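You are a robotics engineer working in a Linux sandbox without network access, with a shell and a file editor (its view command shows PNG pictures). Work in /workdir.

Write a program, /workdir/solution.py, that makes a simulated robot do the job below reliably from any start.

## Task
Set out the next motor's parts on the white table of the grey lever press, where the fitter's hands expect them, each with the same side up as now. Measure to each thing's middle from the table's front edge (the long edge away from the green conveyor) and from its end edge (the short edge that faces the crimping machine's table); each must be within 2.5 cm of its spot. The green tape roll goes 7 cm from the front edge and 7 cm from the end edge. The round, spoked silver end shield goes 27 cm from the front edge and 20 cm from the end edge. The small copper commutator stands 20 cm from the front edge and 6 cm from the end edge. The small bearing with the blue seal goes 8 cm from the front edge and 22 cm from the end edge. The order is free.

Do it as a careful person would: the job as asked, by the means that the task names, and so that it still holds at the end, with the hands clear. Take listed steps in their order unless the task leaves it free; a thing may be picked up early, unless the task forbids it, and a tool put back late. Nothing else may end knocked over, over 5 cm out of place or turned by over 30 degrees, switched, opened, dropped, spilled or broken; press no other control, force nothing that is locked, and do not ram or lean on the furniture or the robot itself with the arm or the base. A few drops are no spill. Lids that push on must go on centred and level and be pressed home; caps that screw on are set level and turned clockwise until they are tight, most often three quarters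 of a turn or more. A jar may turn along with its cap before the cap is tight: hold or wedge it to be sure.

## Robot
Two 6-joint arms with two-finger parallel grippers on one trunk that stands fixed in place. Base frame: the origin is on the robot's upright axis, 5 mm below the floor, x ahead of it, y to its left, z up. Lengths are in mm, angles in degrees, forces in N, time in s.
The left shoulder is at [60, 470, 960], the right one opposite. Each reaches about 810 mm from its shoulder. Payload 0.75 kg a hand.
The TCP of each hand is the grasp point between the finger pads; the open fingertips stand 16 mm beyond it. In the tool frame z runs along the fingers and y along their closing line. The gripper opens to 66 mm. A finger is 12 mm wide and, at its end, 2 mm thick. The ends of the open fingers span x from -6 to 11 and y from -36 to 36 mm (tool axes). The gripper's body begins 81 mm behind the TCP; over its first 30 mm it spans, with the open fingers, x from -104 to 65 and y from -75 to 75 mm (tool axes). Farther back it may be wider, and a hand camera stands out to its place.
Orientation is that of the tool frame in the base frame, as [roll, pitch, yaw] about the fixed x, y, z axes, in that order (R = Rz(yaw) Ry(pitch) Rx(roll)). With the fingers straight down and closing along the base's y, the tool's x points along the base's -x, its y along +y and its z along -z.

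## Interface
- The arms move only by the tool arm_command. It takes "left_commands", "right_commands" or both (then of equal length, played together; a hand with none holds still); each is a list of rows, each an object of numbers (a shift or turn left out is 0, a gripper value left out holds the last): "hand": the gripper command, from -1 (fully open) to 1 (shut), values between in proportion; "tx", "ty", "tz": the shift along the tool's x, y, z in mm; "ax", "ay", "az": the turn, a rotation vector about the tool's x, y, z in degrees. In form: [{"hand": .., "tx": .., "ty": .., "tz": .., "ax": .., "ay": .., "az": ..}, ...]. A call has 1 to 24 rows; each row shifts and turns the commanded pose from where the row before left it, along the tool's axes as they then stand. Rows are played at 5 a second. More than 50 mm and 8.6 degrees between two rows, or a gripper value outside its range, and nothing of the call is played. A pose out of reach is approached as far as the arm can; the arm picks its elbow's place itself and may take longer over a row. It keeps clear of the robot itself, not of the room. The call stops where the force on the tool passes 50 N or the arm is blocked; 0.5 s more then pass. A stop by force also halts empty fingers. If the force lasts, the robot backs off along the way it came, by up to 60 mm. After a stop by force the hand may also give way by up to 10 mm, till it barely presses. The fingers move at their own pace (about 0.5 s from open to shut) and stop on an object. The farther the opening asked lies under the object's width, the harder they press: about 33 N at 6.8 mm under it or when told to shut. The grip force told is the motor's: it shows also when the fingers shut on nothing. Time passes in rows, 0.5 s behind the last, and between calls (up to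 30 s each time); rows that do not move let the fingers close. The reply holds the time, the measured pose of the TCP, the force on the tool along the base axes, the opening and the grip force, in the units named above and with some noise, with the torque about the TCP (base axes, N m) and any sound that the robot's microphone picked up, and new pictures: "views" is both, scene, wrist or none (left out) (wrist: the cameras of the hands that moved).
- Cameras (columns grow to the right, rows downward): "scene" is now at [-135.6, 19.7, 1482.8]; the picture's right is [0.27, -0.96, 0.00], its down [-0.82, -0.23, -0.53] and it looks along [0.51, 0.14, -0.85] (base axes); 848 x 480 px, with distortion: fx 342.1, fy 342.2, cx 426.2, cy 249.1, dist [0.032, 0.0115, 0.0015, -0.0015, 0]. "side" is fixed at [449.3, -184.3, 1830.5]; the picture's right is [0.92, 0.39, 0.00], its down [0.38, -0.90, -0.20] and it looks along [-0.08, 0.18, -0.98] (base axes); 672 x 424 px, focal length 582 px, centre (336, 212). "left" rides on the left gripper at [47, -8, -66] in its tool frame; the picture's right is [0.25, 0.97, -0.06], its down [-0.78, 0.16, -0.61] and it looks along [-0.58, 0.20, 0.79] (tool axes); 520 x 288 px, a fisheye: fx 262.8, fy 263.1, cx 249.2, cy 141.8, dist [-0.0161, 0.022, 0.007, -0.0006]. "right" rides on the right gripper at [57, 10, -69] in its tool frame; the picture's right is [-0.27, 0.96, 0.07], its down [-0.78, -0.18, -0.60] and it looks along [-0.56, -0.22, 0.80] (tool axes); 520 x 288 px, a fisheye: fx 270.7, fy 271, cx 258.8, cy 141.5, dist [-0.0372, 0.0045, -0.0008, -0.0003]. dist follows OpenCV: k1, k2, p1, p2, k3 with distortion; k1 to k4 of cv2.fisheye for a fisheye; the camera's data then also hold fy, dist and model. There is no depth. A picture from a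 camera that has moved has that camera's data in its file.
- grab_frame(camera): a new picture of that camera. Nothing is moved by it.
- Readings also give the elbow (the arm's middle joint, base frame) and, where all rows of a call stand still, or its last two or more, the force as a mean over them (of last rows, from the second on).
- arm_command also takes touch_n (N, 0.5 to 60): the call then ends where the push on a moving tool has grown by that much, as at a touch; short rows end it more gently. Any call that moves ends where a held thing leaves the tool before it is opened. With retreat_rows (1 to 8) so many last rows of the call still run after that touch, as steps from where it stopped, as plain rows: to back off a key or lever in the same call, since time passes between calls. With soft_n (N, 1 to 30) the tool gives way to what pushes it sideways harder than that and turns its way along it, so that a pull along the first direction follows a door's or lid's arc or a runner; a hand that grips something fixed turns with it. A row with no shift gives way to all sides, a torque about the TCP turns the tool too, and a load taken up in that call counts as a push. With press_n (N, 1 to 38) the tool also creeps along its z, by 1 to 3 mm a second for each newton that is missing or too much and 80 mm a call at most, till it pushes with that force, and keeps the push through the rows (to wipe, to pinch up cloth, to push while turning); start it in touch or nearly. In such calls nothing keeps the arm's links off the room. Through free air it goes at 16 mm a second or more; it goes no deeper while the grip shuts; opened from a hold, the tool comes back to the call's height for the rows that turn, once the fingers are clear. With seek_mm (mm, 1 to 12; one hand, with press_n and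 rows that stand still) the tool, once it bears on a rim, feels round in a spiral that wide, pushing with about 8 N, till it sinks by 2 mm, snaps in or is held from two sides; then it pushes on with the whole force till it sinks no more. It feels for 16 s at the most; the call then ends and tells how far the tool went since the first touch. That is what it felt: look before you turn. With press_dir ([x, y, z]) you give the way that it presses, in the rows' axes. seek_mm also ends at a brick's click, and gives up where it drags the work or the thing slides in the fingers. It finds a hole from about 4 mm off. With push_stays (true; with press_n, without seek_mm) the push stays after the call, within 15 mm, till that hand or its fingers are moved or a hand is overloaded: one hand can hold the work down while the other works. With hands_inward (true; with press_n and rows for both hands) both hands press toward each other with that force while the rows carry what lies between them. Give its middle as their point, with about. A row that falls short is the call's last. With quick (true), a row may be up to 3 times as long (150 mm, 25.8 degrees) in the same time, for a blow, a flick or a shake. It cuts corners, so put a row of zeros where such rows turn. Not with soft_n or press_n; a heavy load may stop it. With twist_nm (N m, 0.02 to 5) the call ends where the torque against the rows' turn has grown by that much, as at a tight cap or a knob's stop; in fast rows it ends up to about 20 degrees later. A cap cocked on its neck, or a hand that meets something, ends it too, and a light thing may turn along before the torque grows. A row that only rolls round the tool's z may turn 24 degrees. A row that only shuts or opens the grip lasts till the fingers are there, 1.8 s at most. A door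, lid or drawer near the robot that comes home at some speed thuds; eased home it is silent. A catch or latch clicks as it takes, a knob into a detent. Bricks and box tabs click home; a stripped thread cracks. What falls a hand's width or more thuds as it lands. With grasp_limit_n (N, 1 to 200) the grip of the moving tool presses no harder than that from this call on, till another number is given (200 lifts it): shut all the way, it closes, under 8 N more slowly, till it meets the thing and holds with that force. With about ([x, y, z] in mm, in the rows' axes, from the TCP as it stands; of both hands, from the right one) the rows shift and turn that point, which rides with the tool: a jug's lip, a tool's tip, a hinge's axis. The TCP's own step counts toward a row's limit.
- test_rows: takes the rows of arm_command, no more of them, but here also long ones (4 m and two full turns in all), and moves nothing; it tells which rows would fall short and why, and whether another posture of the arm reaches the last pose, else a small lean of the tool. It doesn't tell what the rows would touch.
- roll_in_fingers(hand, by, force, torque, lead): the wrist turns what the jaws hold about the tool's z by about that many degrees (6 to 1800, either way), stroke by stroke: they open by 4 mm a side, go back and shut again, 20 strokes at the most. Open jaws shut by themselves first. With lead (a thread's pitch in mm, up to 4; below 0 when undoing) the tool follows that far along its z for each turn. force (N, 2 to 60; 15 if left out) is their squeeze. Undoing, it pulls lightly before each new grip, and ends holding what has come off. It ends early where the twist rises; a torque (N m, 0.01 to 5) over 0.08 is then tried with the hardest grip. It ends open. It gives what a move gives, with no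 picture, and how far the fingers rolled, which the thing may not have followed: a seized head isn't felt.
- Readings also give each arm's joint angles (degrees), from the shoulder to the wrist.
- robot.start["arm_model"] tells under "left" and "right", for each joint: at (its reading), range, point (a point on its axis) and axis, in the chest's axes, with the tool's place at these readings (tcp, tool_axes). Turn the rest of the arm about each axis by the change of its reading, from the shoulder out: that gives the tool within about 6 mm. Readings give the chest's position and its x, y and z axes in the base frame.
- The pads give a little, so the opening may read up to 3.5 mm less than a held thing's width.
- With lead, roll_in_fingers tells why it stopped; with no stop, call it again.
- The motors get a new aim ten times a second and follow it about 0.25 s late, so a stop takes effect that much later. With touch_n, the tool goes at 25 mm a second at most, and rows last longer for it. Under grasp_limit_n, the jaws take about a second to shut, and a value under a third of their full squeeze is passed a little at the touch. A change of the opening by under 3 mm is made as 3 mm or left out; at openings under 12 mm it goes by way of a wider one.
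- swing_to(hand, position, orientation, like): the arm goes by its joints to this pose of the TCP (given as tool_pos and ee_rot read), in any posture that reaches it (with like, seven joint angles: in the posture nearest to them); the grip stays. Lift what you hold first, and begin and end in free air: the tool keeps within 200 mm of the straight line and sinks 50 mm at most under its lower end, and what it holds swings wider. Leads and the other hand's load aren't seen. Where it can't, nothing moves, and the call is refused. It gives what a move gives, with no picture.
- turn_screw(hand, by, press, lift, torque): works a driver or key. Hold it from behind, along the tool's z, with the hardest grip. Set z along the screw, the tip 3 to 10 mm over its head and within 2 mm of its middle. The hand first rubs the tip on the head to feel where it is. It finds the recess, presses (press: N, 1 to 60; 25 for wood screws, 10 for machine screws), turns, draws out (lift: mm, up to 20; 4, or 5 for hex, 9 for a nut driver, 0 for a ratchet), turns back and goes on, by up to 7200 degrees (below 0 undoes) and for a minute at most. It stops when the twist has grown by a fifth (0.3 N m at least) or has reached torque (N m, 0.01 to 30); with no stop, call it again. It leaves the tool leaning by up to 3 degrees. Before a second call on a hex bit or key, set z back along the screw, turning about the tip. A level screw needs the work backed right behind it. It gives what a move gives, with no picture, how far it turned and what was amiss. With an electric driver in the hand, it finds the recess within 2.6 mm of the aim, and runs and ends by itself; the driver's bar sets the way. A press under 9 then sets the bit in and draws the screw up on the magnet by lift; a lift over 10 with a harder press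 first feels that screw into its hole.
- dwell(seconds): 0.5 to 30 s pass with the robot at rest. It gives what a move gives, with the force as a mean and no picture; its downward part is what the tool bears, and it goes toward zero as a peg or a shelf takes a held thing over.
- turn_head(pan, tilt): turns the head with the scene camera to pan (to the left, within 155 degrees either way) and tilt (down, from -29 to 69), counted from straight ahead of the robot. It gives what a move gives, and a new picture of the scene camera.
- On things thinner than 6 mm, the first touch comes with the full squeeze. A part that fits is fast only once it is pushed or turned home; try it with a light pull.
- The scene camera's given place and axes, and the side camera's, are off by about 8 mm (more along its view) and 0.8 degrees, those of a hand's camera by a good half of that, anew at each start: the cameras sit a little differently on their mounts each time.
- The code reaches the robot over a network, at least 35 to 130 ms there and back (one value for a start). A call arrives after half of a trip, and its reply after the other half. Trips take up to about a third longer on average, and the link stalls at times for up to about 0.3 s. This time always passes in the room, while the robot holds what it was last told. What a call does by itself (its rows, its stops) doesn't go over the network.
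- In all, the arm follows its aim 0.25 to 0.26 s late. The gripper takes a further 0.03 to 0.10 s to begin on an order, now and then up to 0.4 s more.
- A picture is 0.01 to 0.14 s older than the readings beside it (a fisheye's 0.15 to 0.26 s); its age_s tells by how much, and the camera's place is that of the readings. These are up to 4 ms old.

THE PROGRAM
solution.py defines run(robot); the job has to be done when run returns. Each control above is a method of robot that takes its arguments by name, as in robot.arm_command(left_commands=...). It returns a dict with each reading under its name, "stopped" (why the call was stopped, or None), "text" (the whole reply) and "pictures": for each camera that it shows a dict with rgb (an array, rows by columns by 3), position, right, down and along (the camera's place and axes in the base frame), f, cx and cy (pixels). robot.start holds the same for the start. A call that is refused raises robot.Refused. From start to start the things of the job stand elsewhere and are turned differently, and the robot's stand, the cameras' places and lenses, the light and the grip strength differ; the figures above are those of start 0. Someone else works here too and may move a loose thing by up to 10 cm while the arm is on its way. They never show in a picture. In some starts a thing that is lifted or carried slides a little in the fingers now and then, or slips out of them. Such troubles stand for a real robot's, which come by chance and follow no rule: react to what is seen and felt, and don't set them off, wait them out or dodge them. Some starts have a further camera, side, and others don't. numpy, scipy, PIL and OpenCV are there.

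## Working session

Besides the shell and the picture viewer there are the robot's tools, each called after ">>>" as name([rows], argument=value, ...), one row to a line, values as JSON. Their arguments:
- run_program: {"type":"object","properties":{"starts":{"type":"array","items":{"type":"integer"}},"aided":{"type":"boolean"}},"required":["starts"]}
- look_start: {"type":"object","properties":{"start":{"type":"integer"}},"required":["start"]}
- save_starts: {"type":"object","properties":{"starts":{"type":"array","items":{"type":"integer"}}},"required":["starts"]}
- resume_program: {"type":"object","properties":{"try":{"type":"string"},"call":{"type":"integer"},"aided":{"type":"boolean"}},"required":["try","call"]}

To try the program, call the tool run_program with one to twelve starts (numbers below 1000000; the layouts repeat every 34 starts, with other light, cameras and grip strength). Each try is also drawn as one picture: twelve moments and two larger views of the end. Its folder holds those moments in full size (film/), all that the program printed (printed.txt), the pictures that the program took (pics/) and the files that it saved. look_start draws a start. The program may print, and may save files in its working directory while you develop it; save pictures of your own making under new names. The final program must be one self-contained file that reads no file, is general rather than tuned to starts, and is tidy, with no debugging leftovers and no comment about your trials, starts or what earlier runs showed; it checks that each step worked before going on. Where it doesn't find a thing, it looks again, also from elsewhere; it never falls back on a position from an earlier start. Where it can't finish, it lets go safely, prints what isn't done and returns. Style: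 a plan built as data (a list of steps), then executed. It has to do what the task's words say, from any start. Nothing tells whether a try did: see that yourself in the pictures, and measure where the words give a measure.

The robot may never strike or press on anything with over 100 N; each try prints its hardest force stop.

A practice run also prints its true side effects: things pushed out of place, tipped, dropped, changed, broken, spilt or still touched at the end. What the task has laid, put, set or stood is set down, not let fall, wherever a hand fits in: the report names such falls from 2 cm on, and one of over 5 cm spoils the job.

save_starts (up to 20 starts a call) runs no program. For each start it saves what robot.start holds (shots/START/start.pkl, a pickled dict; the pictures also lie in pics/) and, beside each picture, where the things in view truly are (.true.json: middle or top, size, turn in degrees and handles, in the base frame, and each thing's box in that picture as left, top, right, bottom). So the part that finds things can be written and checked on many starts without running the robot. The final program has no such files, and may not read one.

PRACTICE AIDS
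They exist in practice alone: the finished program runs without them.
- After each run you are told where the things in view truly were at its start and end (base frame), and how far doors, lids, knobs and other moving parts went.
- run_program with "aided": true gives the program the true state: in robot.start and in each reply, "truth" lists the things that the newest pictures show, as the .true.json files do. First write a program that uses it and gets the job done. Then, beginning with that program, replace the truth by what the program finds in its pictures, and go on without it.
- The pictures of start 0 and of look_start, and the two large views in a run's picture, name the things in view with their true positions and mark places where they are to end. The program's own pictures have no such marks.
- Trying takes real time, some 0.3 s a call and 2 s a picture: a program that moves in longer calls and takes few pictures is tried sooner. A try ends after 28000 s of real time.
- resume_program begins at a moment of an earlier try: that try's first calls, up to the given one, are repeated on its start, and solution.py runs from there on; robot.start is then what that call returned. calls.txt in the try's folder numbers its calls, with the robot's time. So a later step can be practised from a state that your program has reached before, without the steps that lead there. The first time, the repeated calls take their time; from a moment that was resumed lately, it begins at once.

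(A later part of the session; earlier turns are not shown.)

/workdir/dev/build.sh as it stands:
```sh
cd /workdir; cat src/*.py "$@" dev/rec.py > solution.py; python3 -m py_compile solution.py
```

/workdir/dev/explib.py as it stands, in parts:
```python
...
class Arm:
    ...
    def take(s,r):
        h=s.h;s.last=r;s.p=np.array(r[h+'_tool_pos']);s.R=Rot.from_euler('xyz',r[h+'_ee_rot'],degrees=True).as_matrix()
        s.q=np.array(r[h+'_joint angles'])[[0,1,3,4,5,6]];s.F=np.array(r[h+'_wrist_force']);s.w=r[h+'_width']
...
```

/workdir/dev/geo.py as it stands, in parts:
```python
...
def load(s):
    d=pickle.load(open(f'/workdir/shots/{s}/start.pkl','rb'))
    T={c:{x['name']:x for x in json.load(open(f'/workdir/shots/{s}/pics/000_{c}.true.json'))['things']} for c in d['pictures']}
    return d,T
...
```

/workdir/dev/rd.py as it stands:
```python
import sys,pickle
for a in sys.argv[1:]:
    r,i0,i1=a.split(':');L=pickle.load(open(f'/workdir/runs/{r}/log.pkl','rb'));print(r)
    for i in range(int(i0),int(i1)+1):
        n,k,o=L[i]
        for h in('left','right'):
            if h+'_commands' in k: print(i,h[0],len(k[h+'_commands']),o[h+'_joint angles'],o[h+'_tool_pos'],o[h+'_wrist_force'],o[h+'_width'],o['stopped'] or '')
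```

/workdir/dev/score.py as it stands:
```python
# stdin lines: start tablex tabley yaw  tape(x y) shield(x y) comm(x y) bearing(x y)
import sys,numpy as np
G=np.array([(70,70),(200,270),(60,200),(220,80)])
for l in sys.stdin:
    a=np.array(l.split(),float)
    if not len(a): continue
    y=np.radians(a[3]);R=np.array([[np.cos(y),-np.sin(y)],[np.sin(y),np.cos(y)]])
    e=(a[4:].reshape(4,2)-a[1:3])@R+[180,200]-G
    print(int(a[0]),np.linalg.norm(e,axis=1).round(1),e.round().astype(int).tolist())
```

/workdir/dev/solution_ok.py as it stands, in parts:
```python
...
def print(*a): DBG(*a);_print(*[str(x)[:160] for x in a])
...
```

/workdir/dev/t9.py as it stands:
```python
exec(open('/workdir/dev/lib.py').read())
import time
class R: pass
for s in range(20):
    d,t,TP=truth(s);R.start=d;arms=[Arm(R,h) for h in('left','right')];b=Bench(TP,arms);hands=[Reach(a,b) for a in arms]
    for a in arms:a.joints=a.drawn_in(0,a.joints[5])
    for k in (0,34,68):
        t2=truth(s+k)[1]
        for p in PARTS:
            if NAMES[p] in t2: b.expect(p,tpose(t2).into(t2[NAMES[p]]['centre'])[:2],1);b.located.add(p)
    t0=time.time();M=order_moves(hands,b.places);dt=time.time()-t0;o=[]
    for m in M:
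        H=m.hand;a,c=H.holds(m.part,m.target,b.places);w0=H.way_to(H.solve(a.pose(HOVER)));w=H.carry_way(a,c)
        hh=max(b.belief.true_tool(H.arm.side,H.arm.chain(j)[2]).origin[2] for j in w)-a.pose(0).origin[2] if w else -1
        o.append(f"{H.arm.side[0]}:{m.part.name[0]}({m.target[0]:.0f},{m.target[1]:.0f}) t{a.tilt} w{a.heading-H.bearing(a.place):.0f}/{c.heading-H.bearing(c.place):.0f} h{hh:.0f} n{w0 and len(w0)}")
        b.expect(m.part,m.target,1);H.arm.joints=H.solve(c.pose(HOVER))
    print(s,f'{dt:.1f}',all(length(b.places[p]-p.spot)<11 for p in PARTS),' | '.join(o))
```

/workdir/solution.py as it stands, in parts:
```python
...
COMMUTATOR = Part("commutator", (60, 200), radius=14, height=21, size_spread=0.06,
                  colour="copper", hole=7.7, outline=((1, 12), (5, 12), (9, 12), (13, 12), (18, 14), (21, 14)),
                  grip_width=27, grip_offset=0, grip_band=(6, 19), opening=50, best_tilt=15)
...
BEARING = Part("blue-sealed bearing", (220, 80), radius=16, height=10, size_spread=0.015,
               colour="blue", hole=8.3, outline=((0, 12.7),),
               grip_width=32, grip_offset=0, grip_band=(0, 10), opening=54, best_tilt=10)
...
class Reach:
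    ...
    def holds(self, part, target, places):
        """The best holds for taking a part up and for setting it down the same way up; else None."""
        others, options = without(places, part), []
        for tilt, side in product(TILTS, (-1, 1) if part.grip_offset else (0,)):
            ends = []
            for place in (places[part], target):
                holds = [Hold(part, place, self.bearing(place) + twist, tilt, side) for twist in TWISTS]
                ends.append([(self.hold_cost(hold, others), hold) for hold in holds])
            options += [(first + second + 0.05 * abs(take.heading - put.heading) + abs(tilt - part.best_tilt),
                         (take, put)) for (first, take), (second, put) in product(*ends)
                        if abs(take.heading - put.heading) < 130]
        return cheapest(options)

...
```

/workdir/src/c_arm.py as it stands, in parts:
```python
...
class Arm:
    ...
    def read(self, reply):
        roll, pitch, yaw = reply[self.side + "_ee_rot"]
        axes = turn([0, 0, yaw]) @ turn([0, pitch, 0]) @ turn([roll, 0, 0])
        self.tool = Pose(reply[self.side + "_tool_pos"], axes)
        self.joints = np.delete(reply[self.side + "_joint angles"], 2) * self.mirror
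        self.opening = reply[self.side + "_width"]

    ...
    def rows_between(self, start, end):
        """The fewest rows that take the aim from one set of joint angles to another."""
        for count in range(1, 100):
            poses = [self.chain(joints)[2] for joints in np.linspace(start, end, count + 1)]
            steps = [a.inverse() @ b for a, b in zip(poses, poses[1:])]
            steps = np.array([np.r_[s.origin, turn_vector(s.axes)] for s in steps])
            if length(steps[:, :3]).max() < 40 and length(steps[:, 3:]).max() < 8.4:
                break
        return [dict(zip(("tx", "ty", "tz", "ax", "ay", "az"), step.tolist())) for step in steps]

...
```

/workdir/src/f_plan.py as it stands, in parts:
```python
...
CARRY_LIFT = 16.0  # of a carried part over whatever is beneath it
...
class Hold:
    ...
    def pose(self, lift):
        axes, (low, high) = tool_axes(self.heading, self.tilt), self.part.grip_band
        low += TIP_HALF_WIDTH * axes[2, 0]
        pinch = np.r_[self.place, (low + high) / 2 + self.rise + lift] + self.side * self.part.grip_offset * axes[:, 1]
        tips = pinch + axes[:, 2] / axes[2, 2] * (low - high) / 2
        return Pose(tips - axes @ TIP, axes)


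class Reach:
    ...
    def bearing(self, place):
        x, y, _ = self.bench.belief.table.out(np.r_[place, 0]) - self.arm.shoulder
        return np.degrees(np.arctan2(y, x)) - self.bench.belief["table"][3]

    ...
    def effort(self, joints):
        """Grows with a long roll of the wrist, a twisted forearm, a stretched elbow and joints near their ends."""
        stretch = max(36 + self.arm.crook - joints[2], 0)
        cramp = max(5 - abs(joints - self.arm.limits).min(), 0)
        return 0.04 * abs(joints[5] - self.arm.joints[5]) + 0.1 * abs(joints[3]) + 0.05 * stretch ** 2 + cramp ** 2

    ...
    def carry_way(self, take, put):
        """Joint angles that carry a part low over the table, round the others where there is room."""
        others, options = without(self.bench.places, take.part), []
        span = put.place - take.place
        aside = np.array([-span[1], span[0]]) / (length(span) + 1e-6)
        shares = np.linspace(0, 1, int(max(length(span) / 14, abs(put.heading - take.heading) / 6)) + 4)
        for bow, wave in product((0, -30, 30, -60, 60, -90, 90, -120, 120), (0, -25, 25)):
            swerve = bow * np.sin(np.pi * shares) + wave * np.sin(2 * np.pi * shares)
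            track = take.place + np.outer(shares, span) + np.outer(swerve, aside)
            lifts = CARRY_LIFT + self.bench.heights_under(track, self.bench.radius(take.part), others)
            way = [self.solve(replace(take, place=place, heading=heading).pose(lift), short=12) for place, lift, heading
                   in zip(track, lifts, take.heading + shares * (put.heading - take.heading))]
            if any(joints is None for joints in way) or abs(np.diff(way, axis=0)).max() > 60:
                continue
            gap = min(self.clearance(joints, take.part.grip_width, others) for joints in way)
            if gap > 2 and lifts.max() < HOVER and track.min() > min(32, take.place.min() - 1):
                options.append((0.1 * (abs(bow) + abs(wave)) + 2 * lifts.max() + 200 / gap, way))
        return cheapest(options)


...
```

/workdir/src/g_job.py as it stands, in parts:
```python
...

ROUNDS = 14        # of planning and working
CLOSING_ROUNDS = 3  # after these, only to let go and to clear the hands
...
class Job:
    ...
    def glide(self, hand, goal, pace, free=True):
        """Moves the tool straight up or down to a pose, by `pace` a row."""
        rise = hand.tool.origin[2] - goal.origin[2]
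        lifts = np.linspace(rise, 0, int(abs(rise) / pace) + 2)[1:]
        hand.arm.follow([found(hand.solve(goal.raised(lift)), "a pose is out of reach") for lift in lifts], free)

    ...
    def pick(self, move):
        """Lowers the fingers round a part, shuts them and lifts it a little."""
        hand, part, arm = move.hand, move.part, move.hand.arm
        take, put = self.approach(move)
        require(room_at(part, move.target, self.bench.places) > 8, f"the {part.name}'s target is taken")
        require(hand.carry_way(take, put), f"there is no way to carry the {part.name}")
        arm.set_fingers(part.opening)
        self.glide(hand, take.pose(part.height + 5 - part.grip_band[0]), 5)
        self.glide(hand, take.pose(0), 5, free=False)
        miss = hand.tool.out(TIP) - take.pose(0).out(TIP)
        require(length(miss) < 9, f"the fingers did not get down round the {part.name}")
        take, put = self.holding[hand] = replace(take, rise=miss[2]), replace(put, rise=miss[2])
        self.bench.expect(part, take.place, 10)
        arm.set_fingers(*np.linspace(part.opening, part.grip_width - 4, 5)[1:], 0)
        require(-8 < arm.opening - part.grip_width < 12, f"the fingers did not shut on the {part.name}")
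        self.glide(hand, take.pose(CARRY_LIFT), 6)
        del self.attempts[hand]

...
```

View /workdir/runs/011_start146/film.png

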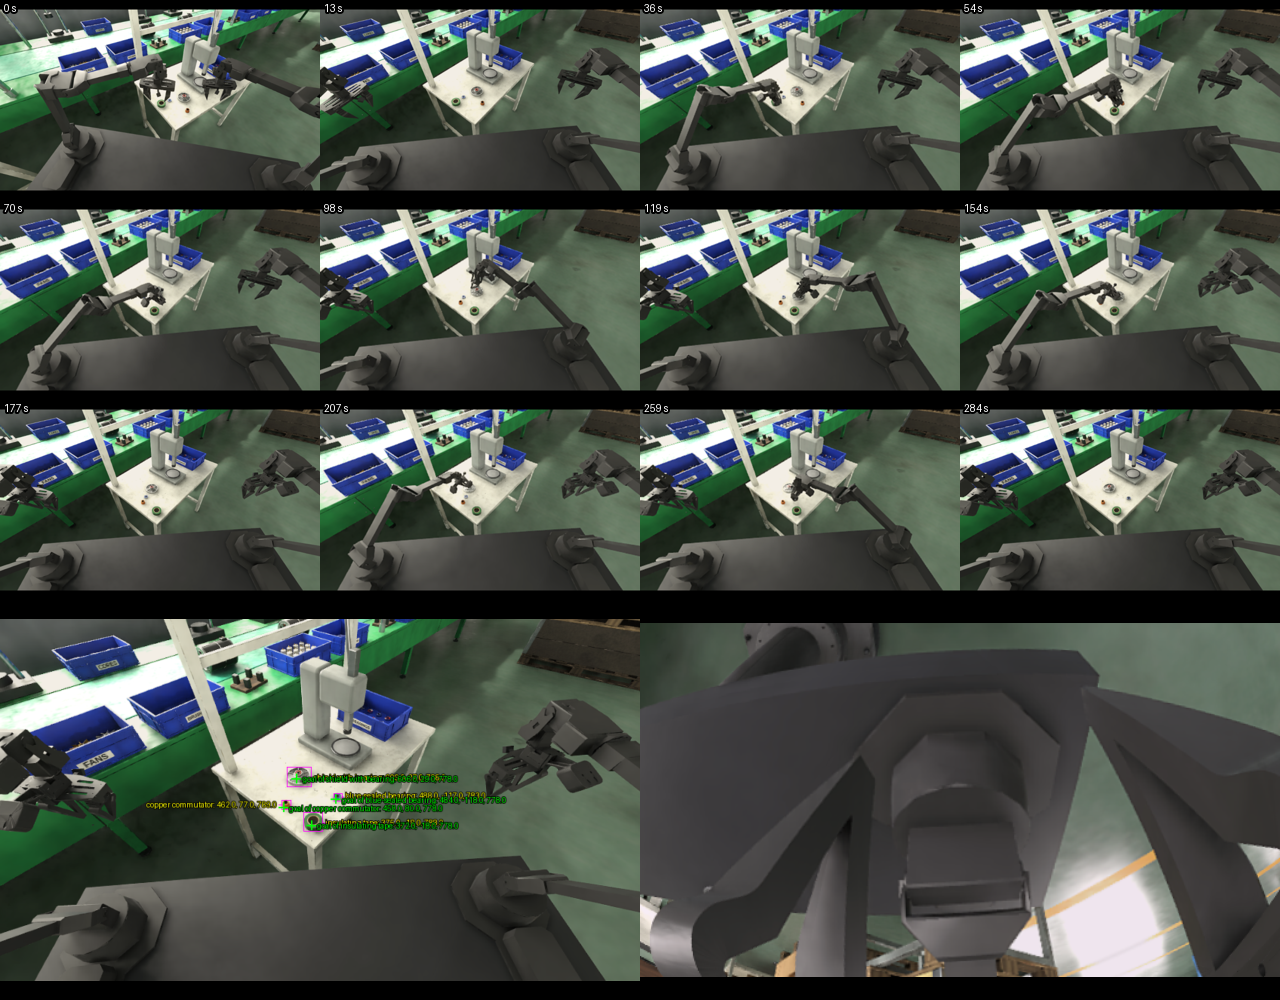

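```bash
cd /workdir && python3 - <<'E'
def sub(f,a,b):
    s=open(f).read(); assert s.count(a)==1,(f,a,s.count(a)); open(f,'w').write(s.replace(a,b))
f='src/c_arm.py'
sub(f,'''        for count in range(1, 100):
''','''        elbow_pace = 3.5 if min(start[2], end[2]) < 55 else 12  # a stretched arm's drag reads as a large force
        for count in range(1 + int(abs(end[2] - start[2]) / elbow_pace), 100):
''')
f='src/g_job.py'
sub(f,'''        self.glide(hand, take.pose(CARRY_LIFT), 6)
''','''        for _ in range(2):  # the second time makes up for what the load pulls the arm down
            self.glide(hand, take.pose(CARRY_LIFT), 6)
''')
E
sh dev/build.sh
```

```text
(no output)
```

>>> run_program(starts=[146,3400,3401,3405,3407,3408,3410,3411,3412,3413,3414,3418])

```text
start 146: the program ran to its end; ended at 285 s after 155 calls; force stops 0; side effects: none; picture: runs/012_start146/film.png
truly, at the start (base frame, mm): insulating tape middle [472.0, 112.0, 788.0], turned -130.0 degrees; lever press table top [542.0, -5.0, 778.0], turned -46.0 degrees; shield with bearing middle [566.0, -52.0, 788.0], turned -136.0 degrees; copper commutator middle [440.0, -82.0, 789.0], turned -54.0 degrees; blue-sealed bearing middle [518.0, 55.0, 783.0], turned -136.0 degrees; press-fit bearing middle [566.0, -52.0, 802.0], slid to 0.0 (shut 0.0, open 9.0); lever press ram middle [745.0, -184.0, 1043.0], slid to -0.0 (shut 0.0, open 60.0)
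truly, at the end (base frame, mm): insulating tape middle [377.0, -19.0, 788.0], turned -135.0 degrees; lever press table top [542.0, -5.0, 778.0], turned -46.0 degrees; shield with bearing middle [613.0, 28.0, 788.0], turned -119.0 degrees; copper commutator middle [461.0, 80.0, 789.0], turned -43.0 degrees; blue-sealed bearing middle [490.0, -116.0, 783.0], turned -142.0 degrees
truly, parts that move: press-fit bearing slides from 0 (shut) to 9 (open) mm: 0 at the start, 0 to 0 on the way, 0 at the end; lever press ram slides from 0 (shut) to 60 (open) mm: -0 at the start, -0 to -0 on the way, -0 at the end; lever press lever turns from 0 (shut) to 100 (open) degrees: -0 at the start, -0 to -0 on the way, -0 at the end
Planning anew: the blue-sealed bearing is not where it should be

start 3400: the program ran to its end; ended at 340 s after 184 calls; force stops 0; side effects: none; picture: runs/012_start3400/film.png
truly, at the start (base frame, mm): insulating tape middle [576.0, 142.0, 795.0], turned 104.0 degrees; lever press table top [541.0, 22.0, 785.0], turned -42.0 degrees; shield with bearing middle [595.0, -89.0, 795.0], turned -37.0 degrees; copper commutator middle [458.0, -55.0, 796.0], turned -132.0 degrees; blue-sealed bearing middle [489.0, 60.0, 790.0], turned 135.0 degrees; press-fit bearing middle [595.0, -89.0, 810.0], slid to 0.0 (shut 0.0, open 9.0)
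truly, at the end (base frame, mm): insulating tape middle [373.0, 1.0, 795.0], turned 81.0 degrees; lever press table top [541.0, 22.0, 785.0], turned -42.0 degrees; shield with bearing middle [601.0, 54.0, 795.0], turned -41.0 degrees; copper commutator middle [455.0, 99.0, 796.0], turned -122.0 degrees; blue-sealed bearing middle [490.0, -92.0, 790.0], turned 115.0 degrees
truly, parts that move: press-fit bearing slides from 0 (shut) to 9 (open) mm: 0 at the start, 0 to 0 on the way, 0 at the end; lever press ram slides from 0 (shut) to 60 (open) mm: -0 at the start, -0 to -0 on the way, -0 at the end; lever press lever turns from 0 (shut) to 100 (open) degrees: -0 at the start, -0 to -0 on the way, -0 at the end
Planning anew: the right arm stopped: stopped in row 4 (right hand): the held thing left the tool; the commanded pose is now the measured one
Planning anew: the left arm stopped: stopped in row 12 (left hand): the held thing left the tool; the commanded pose is now the measured one
Planning anew: the left arm stopped: stopped in row 3 (left hand): the held thing left the tool; the commanded pose is now the measured one
Planning anew: the left arm stopped: stopped in row 10 (left hand): the held thing left the tool; the commanded pose is now the measured one

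start 3401: the program ran to its end; ended at 185 s after 102 calls; force stops 0; side effects: none; picture: runs/012_start3401/film.png
truly, at the start (base frame, mm): insulating tape middle [633.0, 119.0, 784.0], turned 68.0 degrees; lever press table top [554.0, 14.0, 775.0], turned -48.0 degrees; shield with bearing middle [570.0, -39.0, 785.0], turned -138.0 degrees; copper commutator middle [498.0, 7.0, 786.0], turned -55.0 degrees; blue-sealed bearing middle [536.0, 87.0, 780.0], turned 30.0 degrees; press-fit bearing middle [570.0, -39.0, 799.0], slid to 0.0 (shut 0.0, open 9.0); lever press ram middle [750.0, -173.0, 1040.0], slid to -0.0 (shut 0.0, open 60.0)
truly, at the end (base frame, mm): insulating tape middle [381.0, 13.0, 784.0], turned 39.0 degrees; lever press table top [554.0, 14.0, 775.0], turned -48.0 degrees; shield with bearing middle [623.0, 43.0, 785.0], turned -137.0 degrees; copper commutator middle [477.0, 100.0, 786.0], turned -50.0 degrees; blue-sealed bearing middle [494.0, -98.0, 780.0], turned 1.0 degrees
truly, parts that move: press-fit bearing slides from 0 (shut) to 9 (open) mm: 0 at the start, 0 to 0 on the way, 0 at the end; lever press ram slides from 0 (shut) to 60 (open) mm: -0 at the start, -0 to -0 on the way, -0 at the end

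start 3405: the program ran to its end; ended at 181 s after 109 calls; force stops 0; side effects: none; picture: runs/012_start3405/film.png
truly, at the start (base frame, mm): insulating tape middle [529.0, -227.0, 784.0], turned 87.0 degrees; lever press table top [393.0, -341.0, 775.0], turned -90.0 degrees; shield with bearing middle [399.0, -383.0, 785.0], turned -179.0 degrees; copper commutator middle [298.0, -429.0, 785.0], turned 140.0 degrees; blue-sealed bearing middle [401.0, -274.0, 780.0], turned -61.0 degrees; press-fit bearing middle [399.0, -383.0, 799.0], slid to 0.0 (shut 0.0, open 9.0); lever press ram middle [415.0, -611.0, 1040.0], slid to -0.0 (shut 0.0, open 60.0); lever press lever middle [503.0, -674.0, 1243.0], turned to -0.0 degrees (shut 0.0, open 100.0)
truly, at the end (base frame, mm): insulating tape middle [269.0, -230.0, 784.0], turned 76.0 degrees; lever press table top [393.0, -341.0, 775.0], turned -90.0 degrees; shield with bearing middle [473.0, -362.0, 785.0], turned -173.0 degrees; copper commutator middle [398.0, -219.0, 785.0], turned -131.0 degrees; blue-sealed bearing middle [276.0, -382.0, 780.0], turned -132.0 degrees; lever press ram middle [415.0, -611.0, 1040.0], slid to -0.0 (shut 0.0, open 60.0); press-fit bearing middle [473.0, -362.0, 799.0], slid to 0.0 (shut 0.0, open 9.0); lever press lever middle [503.0, -674.0, 1243.0], turned to -0.0 degrees (shut 0.0, open 100.0)
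truly, parts that move: press-fit bearing slides from 0 (shut) to 9 (open) mm: 0 at the start, 0 to 0 on the way, 0 at the end; lever press ram slides from 0 (shut) to 60 (open) mm: -0 at the start, -0 to -0 on the way, -0 at the end; lever press lever turns from 0 (shut) to 100 (open) degrees: -0 at the start, -0 to -0 on the way, -0 at the end
Planning anew: the right arm stopped: stopped in row 3 (right hand): the held thing left the tool; the commanded pose is now the measured one

start 3407: the program ran to its end; ended at 257 s after 135 calls; force stops 0; side effects: none; picture: runs/012_start3407/film.png
truly, at the start (base frame, mm): insulating tape middle [578.0, 139.0, 783.0], turned 130.0 degrees; lever press table top [564.0, 75.0, 774.0], turned -40.0 degrees; shield with bearing middle [593.0, -79.0, 784.0], turned -146.0 degrees; copper commutator middle [443.0, -26.0, 784.0], turned -34.0 degrees; blue-sealed bearing middle [462.0, 81.0, 779.0], turned -138.0 degrees; press-fit bearing middle [593.0, -79.0, 798.0], slid to 0.0 (shut 0.0, open 9.0)
truly, at the end (base frame, mm): insulating tape middle [397.0, 50.0, 783.0], turned 134.0 degrees; lever press table top [564.0, 75.0, 774.0], turned -40.0 degrees; shield with bearing middle [632.0, 113.0, 784.0], turned -130.0 degrees; copper commutator middle [477.0, 146.0, 784.0], turned -38.0 degrees; blue-sealed bearing middle [520.0, -46.0, 779.0], turned -133.0 degrees
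truly, parts that move: press-fit bearing slides from 0 (shut) to 9 (open) mm: 0 at the start, 0 to 0 on the way, 0 at the end; lever press ram slides from 0 (shut) to 60 (open) mm: -0 at the start, -0 to -0 on the way, -0 at the end; lever press lever turns from 0 (shut) to 100 (open) degrees: -0 at the start, -0 to -0 on the way, -0 at the end
Planning anew: the end shield is not in sight

start 3408: the program ran to its end; ended at 168 s after 101 calls; force stops 0; side effects: none; picture: runs/012_start3408/film.png
truly, at the start (base frame, mm): insulating tape middle [349.0, 424.0, 788.0], turned 109.0 degrees; lever press table top [429.0, 351.0, 778.0], turned -5.0 degrees; shield with bearing middle [543.0, 271.0, 787.0], turned 161.0 degrees; copper commutator middle [398.0, 282.0, 788.0], turned -100.0 degrees; blue-sealed bearing middle [382.0, 331.0, 782.0], turned -79.0 degrees; press-fit bearing middle [543.0, 271.0, 802.0], slid to 0.0 (shut 0.0, open 9.0); lever press ram middle [700.0, 349.0, 1043.0], slid to -0.0 (shut 0.0, open 60.0)
truly, at the end (base frame, mm): insulating tape middle [304.0, 226.0, 788.0], turned 107.0 degrees; lever press table top [429.0, 351.0, 778.0], turned -5.0 degrees; shield with bearing middle [454.0, 424.0, 787.0], turned 176.0 degrees; copper commutator middle [308.0, 368.0, 788.0], turned -57.0 degrees; blue-sealed bearing middle [460.0, 231.0, 782.0], turned -86.0 degrees; press-fit bearing middle [454.0, 424.0, 802.0], slid to 0.0 (shut 0.0, open 9.0)
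truly, parts that move: press-fit bearing slides from 0 (shut) to 9 (open) mm: 0 at the start, 0 to 0 on the way, 0 at the end; lever press ram slides from 0 (shut) to 60 (open) mm: -0 at the start, -0 to -0 on the way, -0 at the end; lever press lever turns from 0 (shut) to 100 (open) degrees: -0 at the start, -0 to -0 on the way, -0 at the end
Planning anew: the commutator is not where it should be

start 3410: the program ran to its end; ended at 291 s after 157 calls; force stops 1, the hardest at 50 N; side effects: none; picture: runs/012_start3410/film.png
truly, at the start (base frame, mm): insulating tape middle [472.0, 112.0, 788.0], turned -130.0 degrees; lever press table top [542.0, -5.0, 778.0], turned -46.0 degrees; shield with bearing middle [566.0, -52.0, 788.0], turned -136.0 degrees; copper commutator middle [440.0, -82.0, 789.0], turned -54.0 degrees; blue-sealed bearing middle [518.0, 55.0, 783.0], turned -136.0 degrees; press-fit bearing middle [566.0, -52.0, 802.0], slid to 0.0 (shut 0.0, open 9.0); lever press ram middle [745.0, -184.0, 1043.0], slid to -0.0 (shut 0.0, open 60.0)
truly, at the end (base frame, mm): insulating tape middle [375.0, -19.0, 788.0], turned -136.0 degrees; lever press table top [542.0, -5.0, 778.0], turned -46.0 degrees; shield with bearing middle [609.0, 31.0, 788.0], turned -119.0 degrees; copper commutator middle [464.0, 77.0, 789.0], turned -42.0 degrees; blue-sealed bearing middle [487.0, -113.0, 783.0], turned -151.0 degrees
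truly, parts that move: press-fit bearing slides from 0 (shut) to 9 (open) mm: 0 at the start, 0 to 0 on the way, 0 at the end; lever press ram slides from 0 (shut) to 60 (open) mm: -0 at the start, -0 to -0 on the way, -0 at the end
Planning anew: the left arm stopped: stopped in row 18 (left hand): the force on the tool passed its limit at 50 N (the readings are from after the stop); the c

start 3411: the program ran to its end; ended at 234 s after 126 calls; force stops 0; side effects: none; picture: runs/012_start3411/film.png
truly, at the start (base frame, mm): insulating tape middle [619.0, 111.0, 787.0], turned 99.0 degrees; lever press table top [568.0, 41.0, 778.0], turned -43.0 degrees; shield with bearing middle [605.0, -111.0, 788.0], turned -77.0 degrees; copper commutator middle [493.0, -73.0, 789.0], turned -169.0 degrees; blue-sealed bearing middle [511.0, 28.0, 783.0], turned 83.0 degrees; press-fit bearing middle [605.0, -111.0, 802.0], slid to 0.0 (shut 0.0, open 9.0); lever press ram middle [780.0, -126.0, 1043.0], slid to -0.0 (shut 0.0, open 60.0)
truly, at the end (base frame, mm): insulating tape middle [393.0, 22.0, 787.0], turned 90.0 degrees; lever press table top [568.0, 41.0, 778.0], turned -43.0 degrees; shield with bearing middle [633.0, 79.0, 788.0], turned -54.0 degrees; copper commutator middle [484.0, 121.0, 789.0], turned -154.0 degrees; blue-sealed bearing middle [519.0, -73.0, 783.0], turned 77.0 degrees
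truly, parts that move: press-fit bearing slides from 0 (shut) to 9 (open) mm: 0 at the start, 0 to 0 on the way, 0 at the end; lever press ram slides from 0 (shut) to 60 (open) mm: -0 at the start, -0 to -0 on the way, -0 at the end; lever press lever turns from 0 (shut) to 100 (open) degrees: -0 at the start, -0 to -0 on the way, -0 at the end

start 3412: the program ran to its end; ended at 174 s after 106 calls; force stops 0; side effects: none; picture: runs/012_start3412/film.png
truly, at the start (base frame, mm): insulating tape middle [227.0, 348.0, 787.0], turned 66.0 degrees; lever press table top [371.0, 382.0, 778.0], turned -2.0 degrees; shield with bearing middle [441.0, 271.0, 788.0], turned -31.0 degrees; copper commutator middle [331.0, 281.0, 789.0], turned 128.0 degrees; blue-sealed bearing middle [309.0, 333.0, 783.0], turned -92.0 degrees; press-fit bearing middle [441.0, 271.0, 802.0], slid to 0.0 (shut 0.0, open 9.0); lever press ram middle [641.0, 393.0, 1043.0], slid to -0.0 (shut 0.0, open 60.0)
truly, at the end (base frame, mm): insulating tape middle [261.0, 251.0, 787.0], turned 146.0 degrees; lever press table top [371.0, 382.0, 778.0], turned -2.0 degrees; shield with bearing middle [395.0, 447.0, 788.0], turned -38.0 degrees; copper commutator middle [252.0, 384.0, 789.0], turned 139.0 degrees; blue-sealed bearing middle [411.0, 263.0, 783.0], turned -97.0 degrees; press-fit bearing middle [395.0, 447.0, 802.0], slid to 0.0 (shut 0.0, open 9.0); lever press ram middle [641.0, 393.0, 1043.0], slid to -0.0 (shut 0.0, open 60.0)
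truly, parts that move: press-fit bearing slides from 0 (shut) to 9 (open) mm: 0 at the start, 0 to 0 on the way, 0 at the end; lever press ram slides from 0 (shut) to 60 (open) mm: -0 at the start, -0 to -0 on the way, -0 at the end
Planning anew: the tape roll is not in sight

start 3413: the program ran to its end; ended at 184 s after 102 calls; force stops 0; side effects: none; picture: runs/012_start3413/film.png
truly, at the start (base frame, mm): insulating tape middle [575.0, 69.0, 785.0], turned 41.0 degrees; lever press table top [521.0, -62.0, 776.0], turned -50.0 degrees; shield with bearing middle [545.0, -192.0, 786.0], turned -149.0 degrees; copper commutator middle [415.0, -44.0, 786.0], turned 115.0 degrees; blue-sealed bearing middle [483.0, -78.0, 781.0], turned 100.0 degrees; press-fit bearing middle [545.0, -192.0, 800.0], slid to 0.0 (shut 0.0, open 9.0); lever press ram middle [711.0, -255.0, 1041.0], slid to -0.0 (shut 0.0, open 60.0)
truly, at the end (base frame, mm): insulating tape middle [348.0, -60.0, 785.0], turned 35.0 degrees; lever press table top [521.0, -62.0, 776.0], turned -50.0 degrees; shield with bearing middle [595.0, -27.0, 786.0], turned -138.0 degrees; copper commutator middle [448.0, 31.0, 786.0], turned 13.0 degrees; blue-sealed bearing middle [458.0, -171.0, 781.0], turned 95.0 degrees
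truly, parts that move: press-fit bearing slides from 0 (shut) to 9 (open) mm: 0 at the start, 0 to 0 on the way, 0 at the end; lever press ram slides from 0 (shut) to 60 (open) mm: -0 at the start, -0 to -0 on the way, -0 at the end

start 3414: the program ran to its end; ended at 167 s after 97 calls; force stops 0; side effects: none; picture: runs/012_start3414/film.png
truly, at the start (base frame, mm): insulating tape middle [573.0, -245.0, 779.0], turned -13.0 degrees; lever press table top [426.0, -348.0, 770.0], turned -86.0 degrees; shield with bearing middle [430.0, -426.0, 780.0], turned 163.0 degrees; copper commutator middle [293.0, -314.0, 780.0], turned -177.0 degrees; blue-sealed bearing middle [445.0, -272.0, 775.0], turned 100.0 degrees; lever press ram middle [466.0, -615.0, 1035.0], slid to -0.0 (shut 0.0, open 60.0); press-fit bearing middle [430.0, -426.0, 795.0], slid to 0.0 (shut 0.0, open 9.0); lever press lever middle [558.0, -673.0, 1238.0], turned to -0.0 degrees (shut 0.0, open 100.0)
truly, at the end (base frame, mm): insulating tape middle [289.0, -241.0, 779.0], turned -21.0 degrees; lever press table top [426.0, -348.0, 770.0], turned -86.0 degrees; shield with bearing middle [500.0, -362.0, 780.0], turned 169.0 degrees; copper commutator middle [421.0, -228.0, 780.0], turned -147.0 degrees; blue-sealed bearing middle [314.0, -396.0, 775.0], turned 91.0 degrees; lever press ram middle [466.0, -615.0, 1035.0], slid to -0.0 (shut 0.0, open 60.0); press-fit bearing middle [500.0, -362.0, 795.0], slid to 0.0 (shut 0.0, open 9.0); lever press lever middle [558.0, -673.0, 1238.0], turned to -0.0 degrees (shut 0.0, open 100.0)
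truly, parts that move: lever press ram slides from 0 (shut) to 60 (open) mm: -0 at the start, -0 to -0 on the way, -0 at the end; press-fit bearing slides from 0 (shut) to 9 (open) mm: 0 at the start, 0 to 0 on the way, 0 at the end; lever press lever turns from 0 (shut) to 100 (open) degrees: -0 at the start, -0 to -0 on the way, -0 at the end

start 3418: the program ran to its end; ended at 175 s after 95 calls; force stops 0; side effects: none; picture: runs/012_start3418/film.png
truly, at the start (base frame, mm): insulating tape middle [624.0, 154.0, 798.0], turned -142.0 degrees; lever press table top [492.0, 100.0, 789.0], turned -50.0 degrees; shield with bearing middle [533.0, -43.0, 799.0], turned 124.0 degrees; copper commutator middle [444.0, 28.0, 799.0], turned -101.0 degrees; blue-sealed bearing middle [424.0, 125.0, 794.0], turned 2.0 degrees; press-fit bearing middle [533.0, -43.0, 813.0], slid to 0.0 (shut 0.0, open 9.0); lever press ram middle [682.0, -93.0, 1054.0], slid to -0.0 (shut 0.0, open 60.0)
truly, at the end (base frame, mm): insulating tape middle [318.0, 96.0, 798.0], turned -148.0 degrees; lever press table top [492.0, 100.0, 789.0], turned -50.0 degrees; shield with bearing middle [561.0, 129.0, 799.0], turned 120.0 degrees; copper commutator middle [417.0, 190.0, 799.0], turned -107.0 degrees; blue-sealed bearing middle [431.0, -12.0, 794.0], turned 8.0 degrees
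truly, parts that move: press-fit bearing slides from 0 (shut) to 9 (open) mm: 0 at the start, 0 to 0 on the way, 0 at the end; lever press ram slides from 0 (shut) to 60 (open) mm: -0 at the start, -0 to -0 on the way, -0 at the end; lever press lever turns from 0 (shut) to 100 (open) degrees: -0 at the start, -0 to -0 on the way, -0 at the end
```

```bash
cd /workdir && python3 dev/score.py <<'E' | cut -d']' -f1
146 542 -5 -46 377 -19 613 28 461 80 490 -116
3400 541 22 -42 373 1 601 54 455 99 490 -92
3401 554 14 -48 381 13 623 43 477 100 494 -98
3405 393 -341 -90 269 -230 473 -362 398 -219 276 -382
3407 564 75 -40 397 50 632 113 477 146 520 -46
3408 429 351 -5 304 226 454 424 308 368 460 231
3410 542 -5 -46 375 -19 609 31 464 77 487 -113
3411 568 41 -43 393 22 633 79 484 121 519 -73
3412 371 382 -2 261 251 395 447 252 384 411 263
3413 521 -62 -50 348 -60 595 -27 448 31 458 -171
3414 426 -348 -86 289 -241 500 -362 421 -228 314 -396
3418 492 100 -50 318 96 561 129 417 190 431 -12
E
python3 dev/stats.py '012*' | grep -v "max force"; grep -v "see \|depth" runs/012_start3400/dbg.txt | cut -c1-130 | head -34; grep -n "Planning" runs/012_start3410/dbg.txt | cut -c1-30;  grep -B3 -A2 "Planning" runs/012_start146/dbg.txt | cut -c1-130
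```

```text
146 [5.7 6.9 2.7 6.6
3400 [2.1 6.9 4.6 2. 
3401 [5.1 4.7 4.6 3.1
3405 [ 6.1 10.   5.4  3.2
3407 [4.  8.2 7.9 4.2
3408 [6.5 5.1 6.7 3.4
3410 [4.1 3.3 6.9 5.4
3411 [6.  2.7 4.2 3.7
3412 [6.6 4.5 2.4 4.8
3413 [3.  9.2 4.3 3.4
3414 [6.3 3.  3.4 4.9
3418 [6.  2.6 2.9 6.7
t 12 miss [0.2 0.1 1.5] [1.  0.8 1.3] [2.3 1.4 4.7] w 12.8 16.6 off 4.3 6.7 z -3.9 0.6
c 12 miss [-0.4  0.1  0.2] [0.8 0.5 1.7] [2.  1.1 3.3] w 24.9 29.0 off 3.3 6.3 z -6.2 3.6
e 21 miss [0.2 0.  1. ] [0.7 0.9 2.1] [1.3 2.3 4.9] w 41.0 42.5 off 3.2 6.7 z -5.8 2.3
b 14 miss [ 0.1 -0.   1.8] [0.8 0.7 0.6] [1.7 1.6 3.6] w 30.0 30.8 off 2.2 4.3 z -1.2 2.4
012_start3400 18 left t 0 [0.1 0.9 2.3] [13.9, 13.2] 6 [ 0.2 -1.5] -3.0
012_start3400 66 right e 20 [ 1.  -0.8  4.2] [41.9] 0 None
012_start3400 83 right e 20 [0.5 0.1 4.7] [42.2, 42.2] 3 [6.  2.5] 1.6
012_start3400 105 left e 30 [-0.8 -0.3 -2.7] [42.2] 6 None -1.4
012_start3400 129 left e 30 [ 0.5  0.7 -0.6] [42.2] 0 None
012_start3400 146 left e 30 [-0.1  1.4 -0.4] [41.6] 6 None -0.4
012_start3401 19 left t 25 [1.2 0.3 4.7] [14.7, 14.7] 9 [-5.3 -1. ] -3.8
012_start3401 64 left e 38 [ 0.1 -0.2  4.9] [42.3, 42.3] 6 [3.2 1. ] 0.9
012_start3405 79 right b 8 [-0.7 -0.   1.9] [30.8] 0 None
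012_start3410 92 left e 34 [ 1.  -0.6  0.7] [41.0] 9 None -5.8
[6] PLAN [('l', 't', [70.0, 70.0]), ('l', 'c', [60.0, 200.0]), ('r', 'e', [190.0, 90.0]), ('l', 'e', [200.0, 270.0]), ('l', 'b', [
[18] take left tape roll [123.4 308. ] tilt 0 tw 120 120 miss [0.1 0.9 2.3]
[19]   width 13.9
[23]   width 13.2
[32]   put off by [ 0.2 -1.5]
[40] take left commutator [169.7  84.7] tilt 25 tw 8 8 miss [1.1 0.5 1.4]
[41]   width 29.0
[44]   width 29.0
[52]   put off by [ 3.3 -3.9]
[66] take right end shield [292.9 152.3] tilt 20 tw 8 8 miss [ 1.  -0.8  4.2]
[67]   width 41.9
[69] Planning anew: the right arm stopped: stopped in row 4 (right hand): the held thing left the tool; the commanded pose is now 
[74] PLAN [('r', 'e', [190.0, 110.0]), ('l', 'e', [200.0, 270.0]), ('r', 'b', [220.0, 80.0])] 0.7
[83] take right end shield [294.1 152.2] tilt 20 tw 25 15 miss [0.5 0.1 4.7]
[84]   width 42.2
[87]   width 42.2
[95]   put off by [6.  2.5]
[105] take left end shield [196.8 113.1] tilt 30 tw 8 8 miss [-0.8 -0.3 -2.7]
[106]   width 42.2
[109] Planning anew: the left arm stopped: stopped in row 12 (left hand): the held thing left the tool; the commanded pose is now 
[120] PLAN [('l', 'e', [200.0, 270.0]), ('r', 'b', [220.0, 80.0])] 0.5
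[129] take left end shield [203.6 214.6] tilt 30 tw 8 8 miss [ 0.5  0.7 -0.6]
[130]   width 42.2
[132] Planning anew: the left arm stopped: stopped in row 3 (left hand): the held thing left the tool; the commanded pose is now t
[137] PLAN [('l', 'e', [200.0, 270.0]), ('r', 'b', [220.0, 80.0])] 0.5
[146] take left end shield [203.8 214.1] tilt 30 tw 25 8 miss [-0.1  1.4 -0.4]
[147]   width 41.6
[150] Planning anew: the left arm stopped: stopped in row 10 (left hand): the held thing left the tool; the commanded pose is now 
[161] PLAN [('r', 'b', [220.0, 80.0])] 0.3
[170] take right blue-sealed bearing [114.7 190.4] tilt 30 tw 25 15 miss [ 0.6 -1.6  2.4]
[171]   width 30.7
[174]   width 30.7
[182]   put off by [-1.  -0.5]
[184] PLAN [] 0.0
41:[96] Planning anew: the lef
[121]   put off by [ 1.1 -1.8]
[126]    see right b[130.8 148.2]x1.001 T [278.  -10.7 779.2 -45.6] err [ 3.2 -0.7 -0.8 -0.8 -2.9 -0.9] m [-1.5 -2.1  1.2]
[129]    see right b[178.1 116.5]x1.002 T [277.9 -10.8 779.  -45.6] err [ 2.5 -0.2 -0.5 -0.4 -2.6 -0.9] m [-1.5 -2.1  1.2]
[129] Planning anew: the blue-sealed bearing is not where it should be
[133]    see scene t[72.9 69.7]x1.042 c[ 61.5 198.9]x1.063 e[204.3 271.9]x1.000 b[179.8 116.7]x1.002 T [277.8 -10.8 778.9 -45.6]
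[133] PLAN [('r', 'b', [220.0, 80.0])] 0.4
```

```bash
cd /workdir && python3 dev/rd.py 012_start3410:93:99 012_start3400:67:71 012_start3400:106:112 012_start3400:130:133 | cut -c1-135; python3 - <<'E'
import pickle,glob
L=pickle.load(open('/workdir/runs/012_start3410/log.pkl','rb'))
print([[round(v) for v in list(r.values())[:3]] for r in L[96][1]['left_commands']])
for d in sorted(glob.glob('/workdir/runs/01[12]*')):
    L=pickle.load(open(d+'/log.pkl','rb'))
    print(d[-9:],round(max(o[h+'_grasp_force'] for n,k,o in L for h in('left','right') if h+'_grasp_force' in o)),sum('left the tool' in (o.get('stopped') or '') for n,k,o in L),end=' | ')
E
```

```text
012_start3410
93 l 6 [47.0, 59.0, 0.0, 49.1, 11.9, 40.1, 163.3] [503.6, -44.9, 802.9] [1.1, -2.4, 4.7] 41.0 
94 l 5 [47.0, 58.3, 0.0, 48.6, 11.4, 42.2, 163.7] [502.3, -43.3, 811.0] [0.0, 2.0, -11.9] 41.0 
95 l 4 [46.9, 57.5, 0.0, 48.8, 11.9, 41.7, 163.3] [504.0, -45.3, 820.2] [25.3, -26.4, -9.3] 41.0 
96 l 22 [37.6, 66.8, 0.0, 32.0, 10.2, 50.1, 165.9] [597.0, 21.7, 808.7] [-28.6, 22.3, 1.1] 41.2 stopped in row 18 (left hand): the forc
97 l 3 [37.9, 66.9, 0.0, 32.5, 9.8, 49.7, 166.1] [594.6, 20.6, 804.1] [15.2, -11.1, -1.4] 41.0 
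98 l 3 [37.9, 67.0, 0.0, 32.3, 10.0, 49.7, 166.0] [595.0, 20.4, 805.0] [-25.7, 19.7, 1.3] 41.0 
99 l 3 [37.8, 67.2, 0.0, 32.4, 10.4, 48.9, 165.6] [596.1, 19.4, 802.9] [-15.8, 10.6, 8.1] 41.0 
012_start3400
67 r 6 [35.2, 58.6, 0.0, 43.3, 2.4, 56.7, 167.1] [589.7, -87.2, 817.5] [-6.0, -4.3, 5.5] 41.9 
68 r 6 [35.3, 58.2, 0.0, 42.0, 2.1, 59.5, 167.3] [587.5, -88.7, 826.8] [5.6, 3.6, -9.7] 41.9 
69 r 4 [35.2, 57.1, 0.0, 42.2, 2.4, 59.4, 167.1] [589.1, -87.7, 838.7] [-3.2, -3.2, -0.3] 0.0 stopped in row 4 (right hand): the held t
70 r 8 [35.4, 55.3, 0.0, 35.6, 2.1, 68.3, 167.6] [587.1, -87.7, 890.7] [-2.3, -3.8, -9.0] 0.0 
71 r 2 [35.5, 55.3, 0.0, 34.8, 1.9, 68.8, 167.7] [587.8, -86.6, 895.6] [15.5, 10.6, -2.0] 66.0 
012_start3400
106 l 6 [50.1, 58.2, 0.0, 48.5, -3.8, 45.2, -166.8] [495.7, -35.8, 805.1] [-9.8, 10.7, 4.1] 42.2 
107 l 6 [50.1, 58.1, 0.0, 46.9, -3.4, 47.5, -167.3] [494.9, -37.1, 813.0] [-0.7, 1.4, -11.9] 42.2 
108 l 4 [50.3, 57.2, 0.0, 47.5, -3.8, 47.1, -166.9] [495.4, -38.2, 820.9] [5.7, -6.2, -10.0] 42.2 
109 l 17 [40.6, 56.5, 0.0, 49.0, -4.1, 46.6, -166.8] [572.1, 44.7, 819.8] [4.0, -2.7, 0.3] 31.0 stopped in row 12 (left hand): the held
110 l 3 [40.6, 56.4, 0.0, 49.4, -3.8, 46.4, -166.9] [571.1, 44.5, 818.6] [21.0, -17.9, 2.0] 31.0 
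111 l 3 [40.6, 56.6, 0.0, 49.1, -4.0, 46.1, -166.8] [572.7, 43.8, 818.6] [-18.4, 17.1, 5.6] 31.0 
112 l 3 [40.6, 56.6, 0.0, 49.3, -4.1, 45.2, -166.8] [574.1, 43.1, 818.4] [10.9, -9.5, 11.5] 31.0 
012_start3400
130 l 6 [41.1, 59.1, 0.0, 46.6, -2.3, 45.9, -167.9] [569.9, 33.1, 805.3] [-5.8, 4.9, 3.2] 42.2 
131 l 5 [41.1, 58.3, 0.0, 45.7, -1.8, 48.0, -168.0] [568.9, 32.2, 817.8] [-1.5, 0.6, -11.5] 42.2 
132 l 3 [41.1, 57.0, 0.0, 46.4, -2.4, 47.7, -168.0] [570.9, 32.9, 828.7] [0.2, 0.4, -1.4] 0.0 stopped in row 3 (left hand): the held th
133 l 9 [41.1, 53.9, 0.0, 41.5, -2.4, 56.3, -168.2] [570.3, 34.3, 885.1] [-0.9, 1.2, -8.3] 0.0 
[[-5, 3, 3], [-6, -8, 11], [-6, -8, 11], [3, -6, 1], [2, -6, 1], [2, -6, 1], [2, -6, 1], [2, -6, 1], [1, -6, 1], [7, -11, -7], [-1, -11, -1], [-1, -11, -1], [-1, -12, -1], [-2, -11, -1], [4, -6, -8], [3, -6, -8], [-3, -6, -2], [-3, -6, -2], [-3, -6, -2], [-3, -6, -2], [0], [0]]
_start137 33 0 | _start138 22 0 | _start139 33 0 | _start140 23 0 | _start142 33 0 | _start145 33 0 | _start146 31 0 | 1_start15 33 0 | 1_start16 33 0 | 1_start17 33 0 | 1_start18 33 1 | 1_start19 22 0 | _start146 31 0 | start3400 30 4 | start3401 24 0 | start3405 34 1 | start3407 33 0 | start3408 29 0 | start3410 34 0 | start3411 28 0 | start3412 25 0 | start3413 34 0 | start3414 33 0 | start3418 27 0 | 
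```

```bash
cd /workdir && python3 - <<'E'
def sub(f,a,b):
    s=open(f).read(); assert s.count(a)==1,(f,a,s.count(a)); open(f,'w').write(s.replace(a,b))
f='src/f_plan.py'
sub(f,"0.05 * stretch ** 2","0.08 * stretch ** 2")
sub(f,"                options.append((0.1 * (abs(bow) + abs(wave)) + 2 * lifts.max() + 200 / gap, way))",
"                detour = abs(bow) + abs(wave)\n                options.append((0.1 * detour + 2 * lifts.max() + 200 / gap + max(map(self.effort, way)), way))")
sub('src/g_job.py',"ROUNDS = 14        #","ROUNDS = 24         #")
s=open('dev/t9.py').read().replace(" h{hh:.0f} n{w0 and len(w0)}"," h{hh:.0f} B{min(j[2] for j in w):.0f}").replace("({m.target[0]:.0f},{m.target[1]:.0f})","").replace(" w{a.heading-H.bearing(a.place):.0f}/{c.heading-H.bearing(c.place):.0f}","");open('dev/t9b.py','w').write(s)
E
sh dev/build.sh; python3 dev/t9b.py
```

```text
0 1.8 True l:t t0 h16 B37 | l:c t20 h16 B39 | r:e t20 h16 B41 | l:e t30 h16 B48 | r:b t30 h16 B40
1 1.7 True l:t t25 h16 B46 | l:c t15 h16 B42 | l:e t38 h16 B38 | l:b t15 h16 B41 | r:b t20 h16 B46
2 1.9 True l:t t0 h26 B45 | l:c t20 h16 B47 | l:e t34 h16 B41 | l:b t20 h16 B47 | r:b t15 h16 B43
3 1.7 True l:t t25 h26 B45 | r:c t15 h16 B47 | r:e t25 h16 B41 | r:b t8 h16 B42
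4 1.7 True l:t t8 h16 B43 | r:c t25 h16 B46 | r:e t38 h16 B44 | r:b t8 h16 B47
5 1.9 True r:t t0 h16 B63 | r:c t15 h16 B96 | r:e t0 h16 B103 | r:b t8 h16 B105
6 1.9 True l:t t0 h16 B78 | l:c t15 h16 B55 | r:e t25 h16 B44 | l:e t25 h26 B46 | l:b t25 h16 B38
7 1.8 True l:t t8 h26 B44 | l:c t15 h16 B45 | r:e t25 h16 B50 | l:e t25 h16 B45 | r:b t30 h16 B41
8 2.0 True l:t t0 h16 B125 | l:c t15 h16 B98 | l:e t0 h16 B70 | l:b t8 h16 B80
9 1.8 True l:t t0 h16 B82 | l:c t25 h16 B41 | l:e t34 h16 B39 | l:b t20 h16 B47
10 1.9 True l:t t0 h16 B55 | l:c t25 h16 B44 | r:e t20 h16 B42 | l:e t34 h26 B43 | r:b t42 h16 B58
11 1.7 True l:t t25 h16 B49 | l:c t30 h16 B36 | r:e t20 h16 B45 | l:e t30 h26 B41 | r:b t25 h16 B43
12 1.9 True l:t t0 h16 B128 | l:c t15 h16 B111 | l:e t0 h16 B99 | l:b t8 h16 B99
13 1.7 True l:t t20 h37 B47 | l:c t15 h16 B42 | r:e t30 h16 B45 | r:b t8 h16 B62
14 1.9 True r:t t0 h26 B59 | r:c t15 h16 B99 | r:e t0 h16 B94 | r:b t8 h16 B99
15 1.9 True l:t t8 h26 B45 | l:c t20 h16 B42 | r:e t20 h16 B48 | l:e t25 h16 B46 | r:b t20 h16 B39
16 1.7 True l:t t8 h16 B45 | r:c t15 h16 B44 | r:e t30 h16 B45 | r:b t8 h16 B51
17 1.8 True l:t t0 h16 B111 | l:c t15 h16 B81 | l:e t0 h16 B76 | l:b t8 h16 B90
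18 1.7 True l:t t20 h16 B47 | l:c t15 h16 B68 | l:e t34 h16 B45 | l:b t8 h16 B48
19 1.7 True l:t t8 h16 B44 | r:c t20 h16 B45 | r:e t34 h16 B39 | r:b t8 h16 B47
```

```bash
cd /workdir && cat > dev/blind.py <<'E'


_fp=find_part
def find_part(part,picture,*a):
    return None if (not picture.fisheye and part in (BEARING,COMMUTATOR)) else _fp(part,picture,*a)
_ft=find_table;_n=[0]
def find_table(p):
    _n[0]+=1
    return None if _n[0]==1 else _ft(p)
E
sh dev/build.sh dev/blind.py; sed -i 's/+ abs(tilt - part.best_tilt),/+ 2*abs(tilt - 60),/' solution.py
```

```text
(no output)
```

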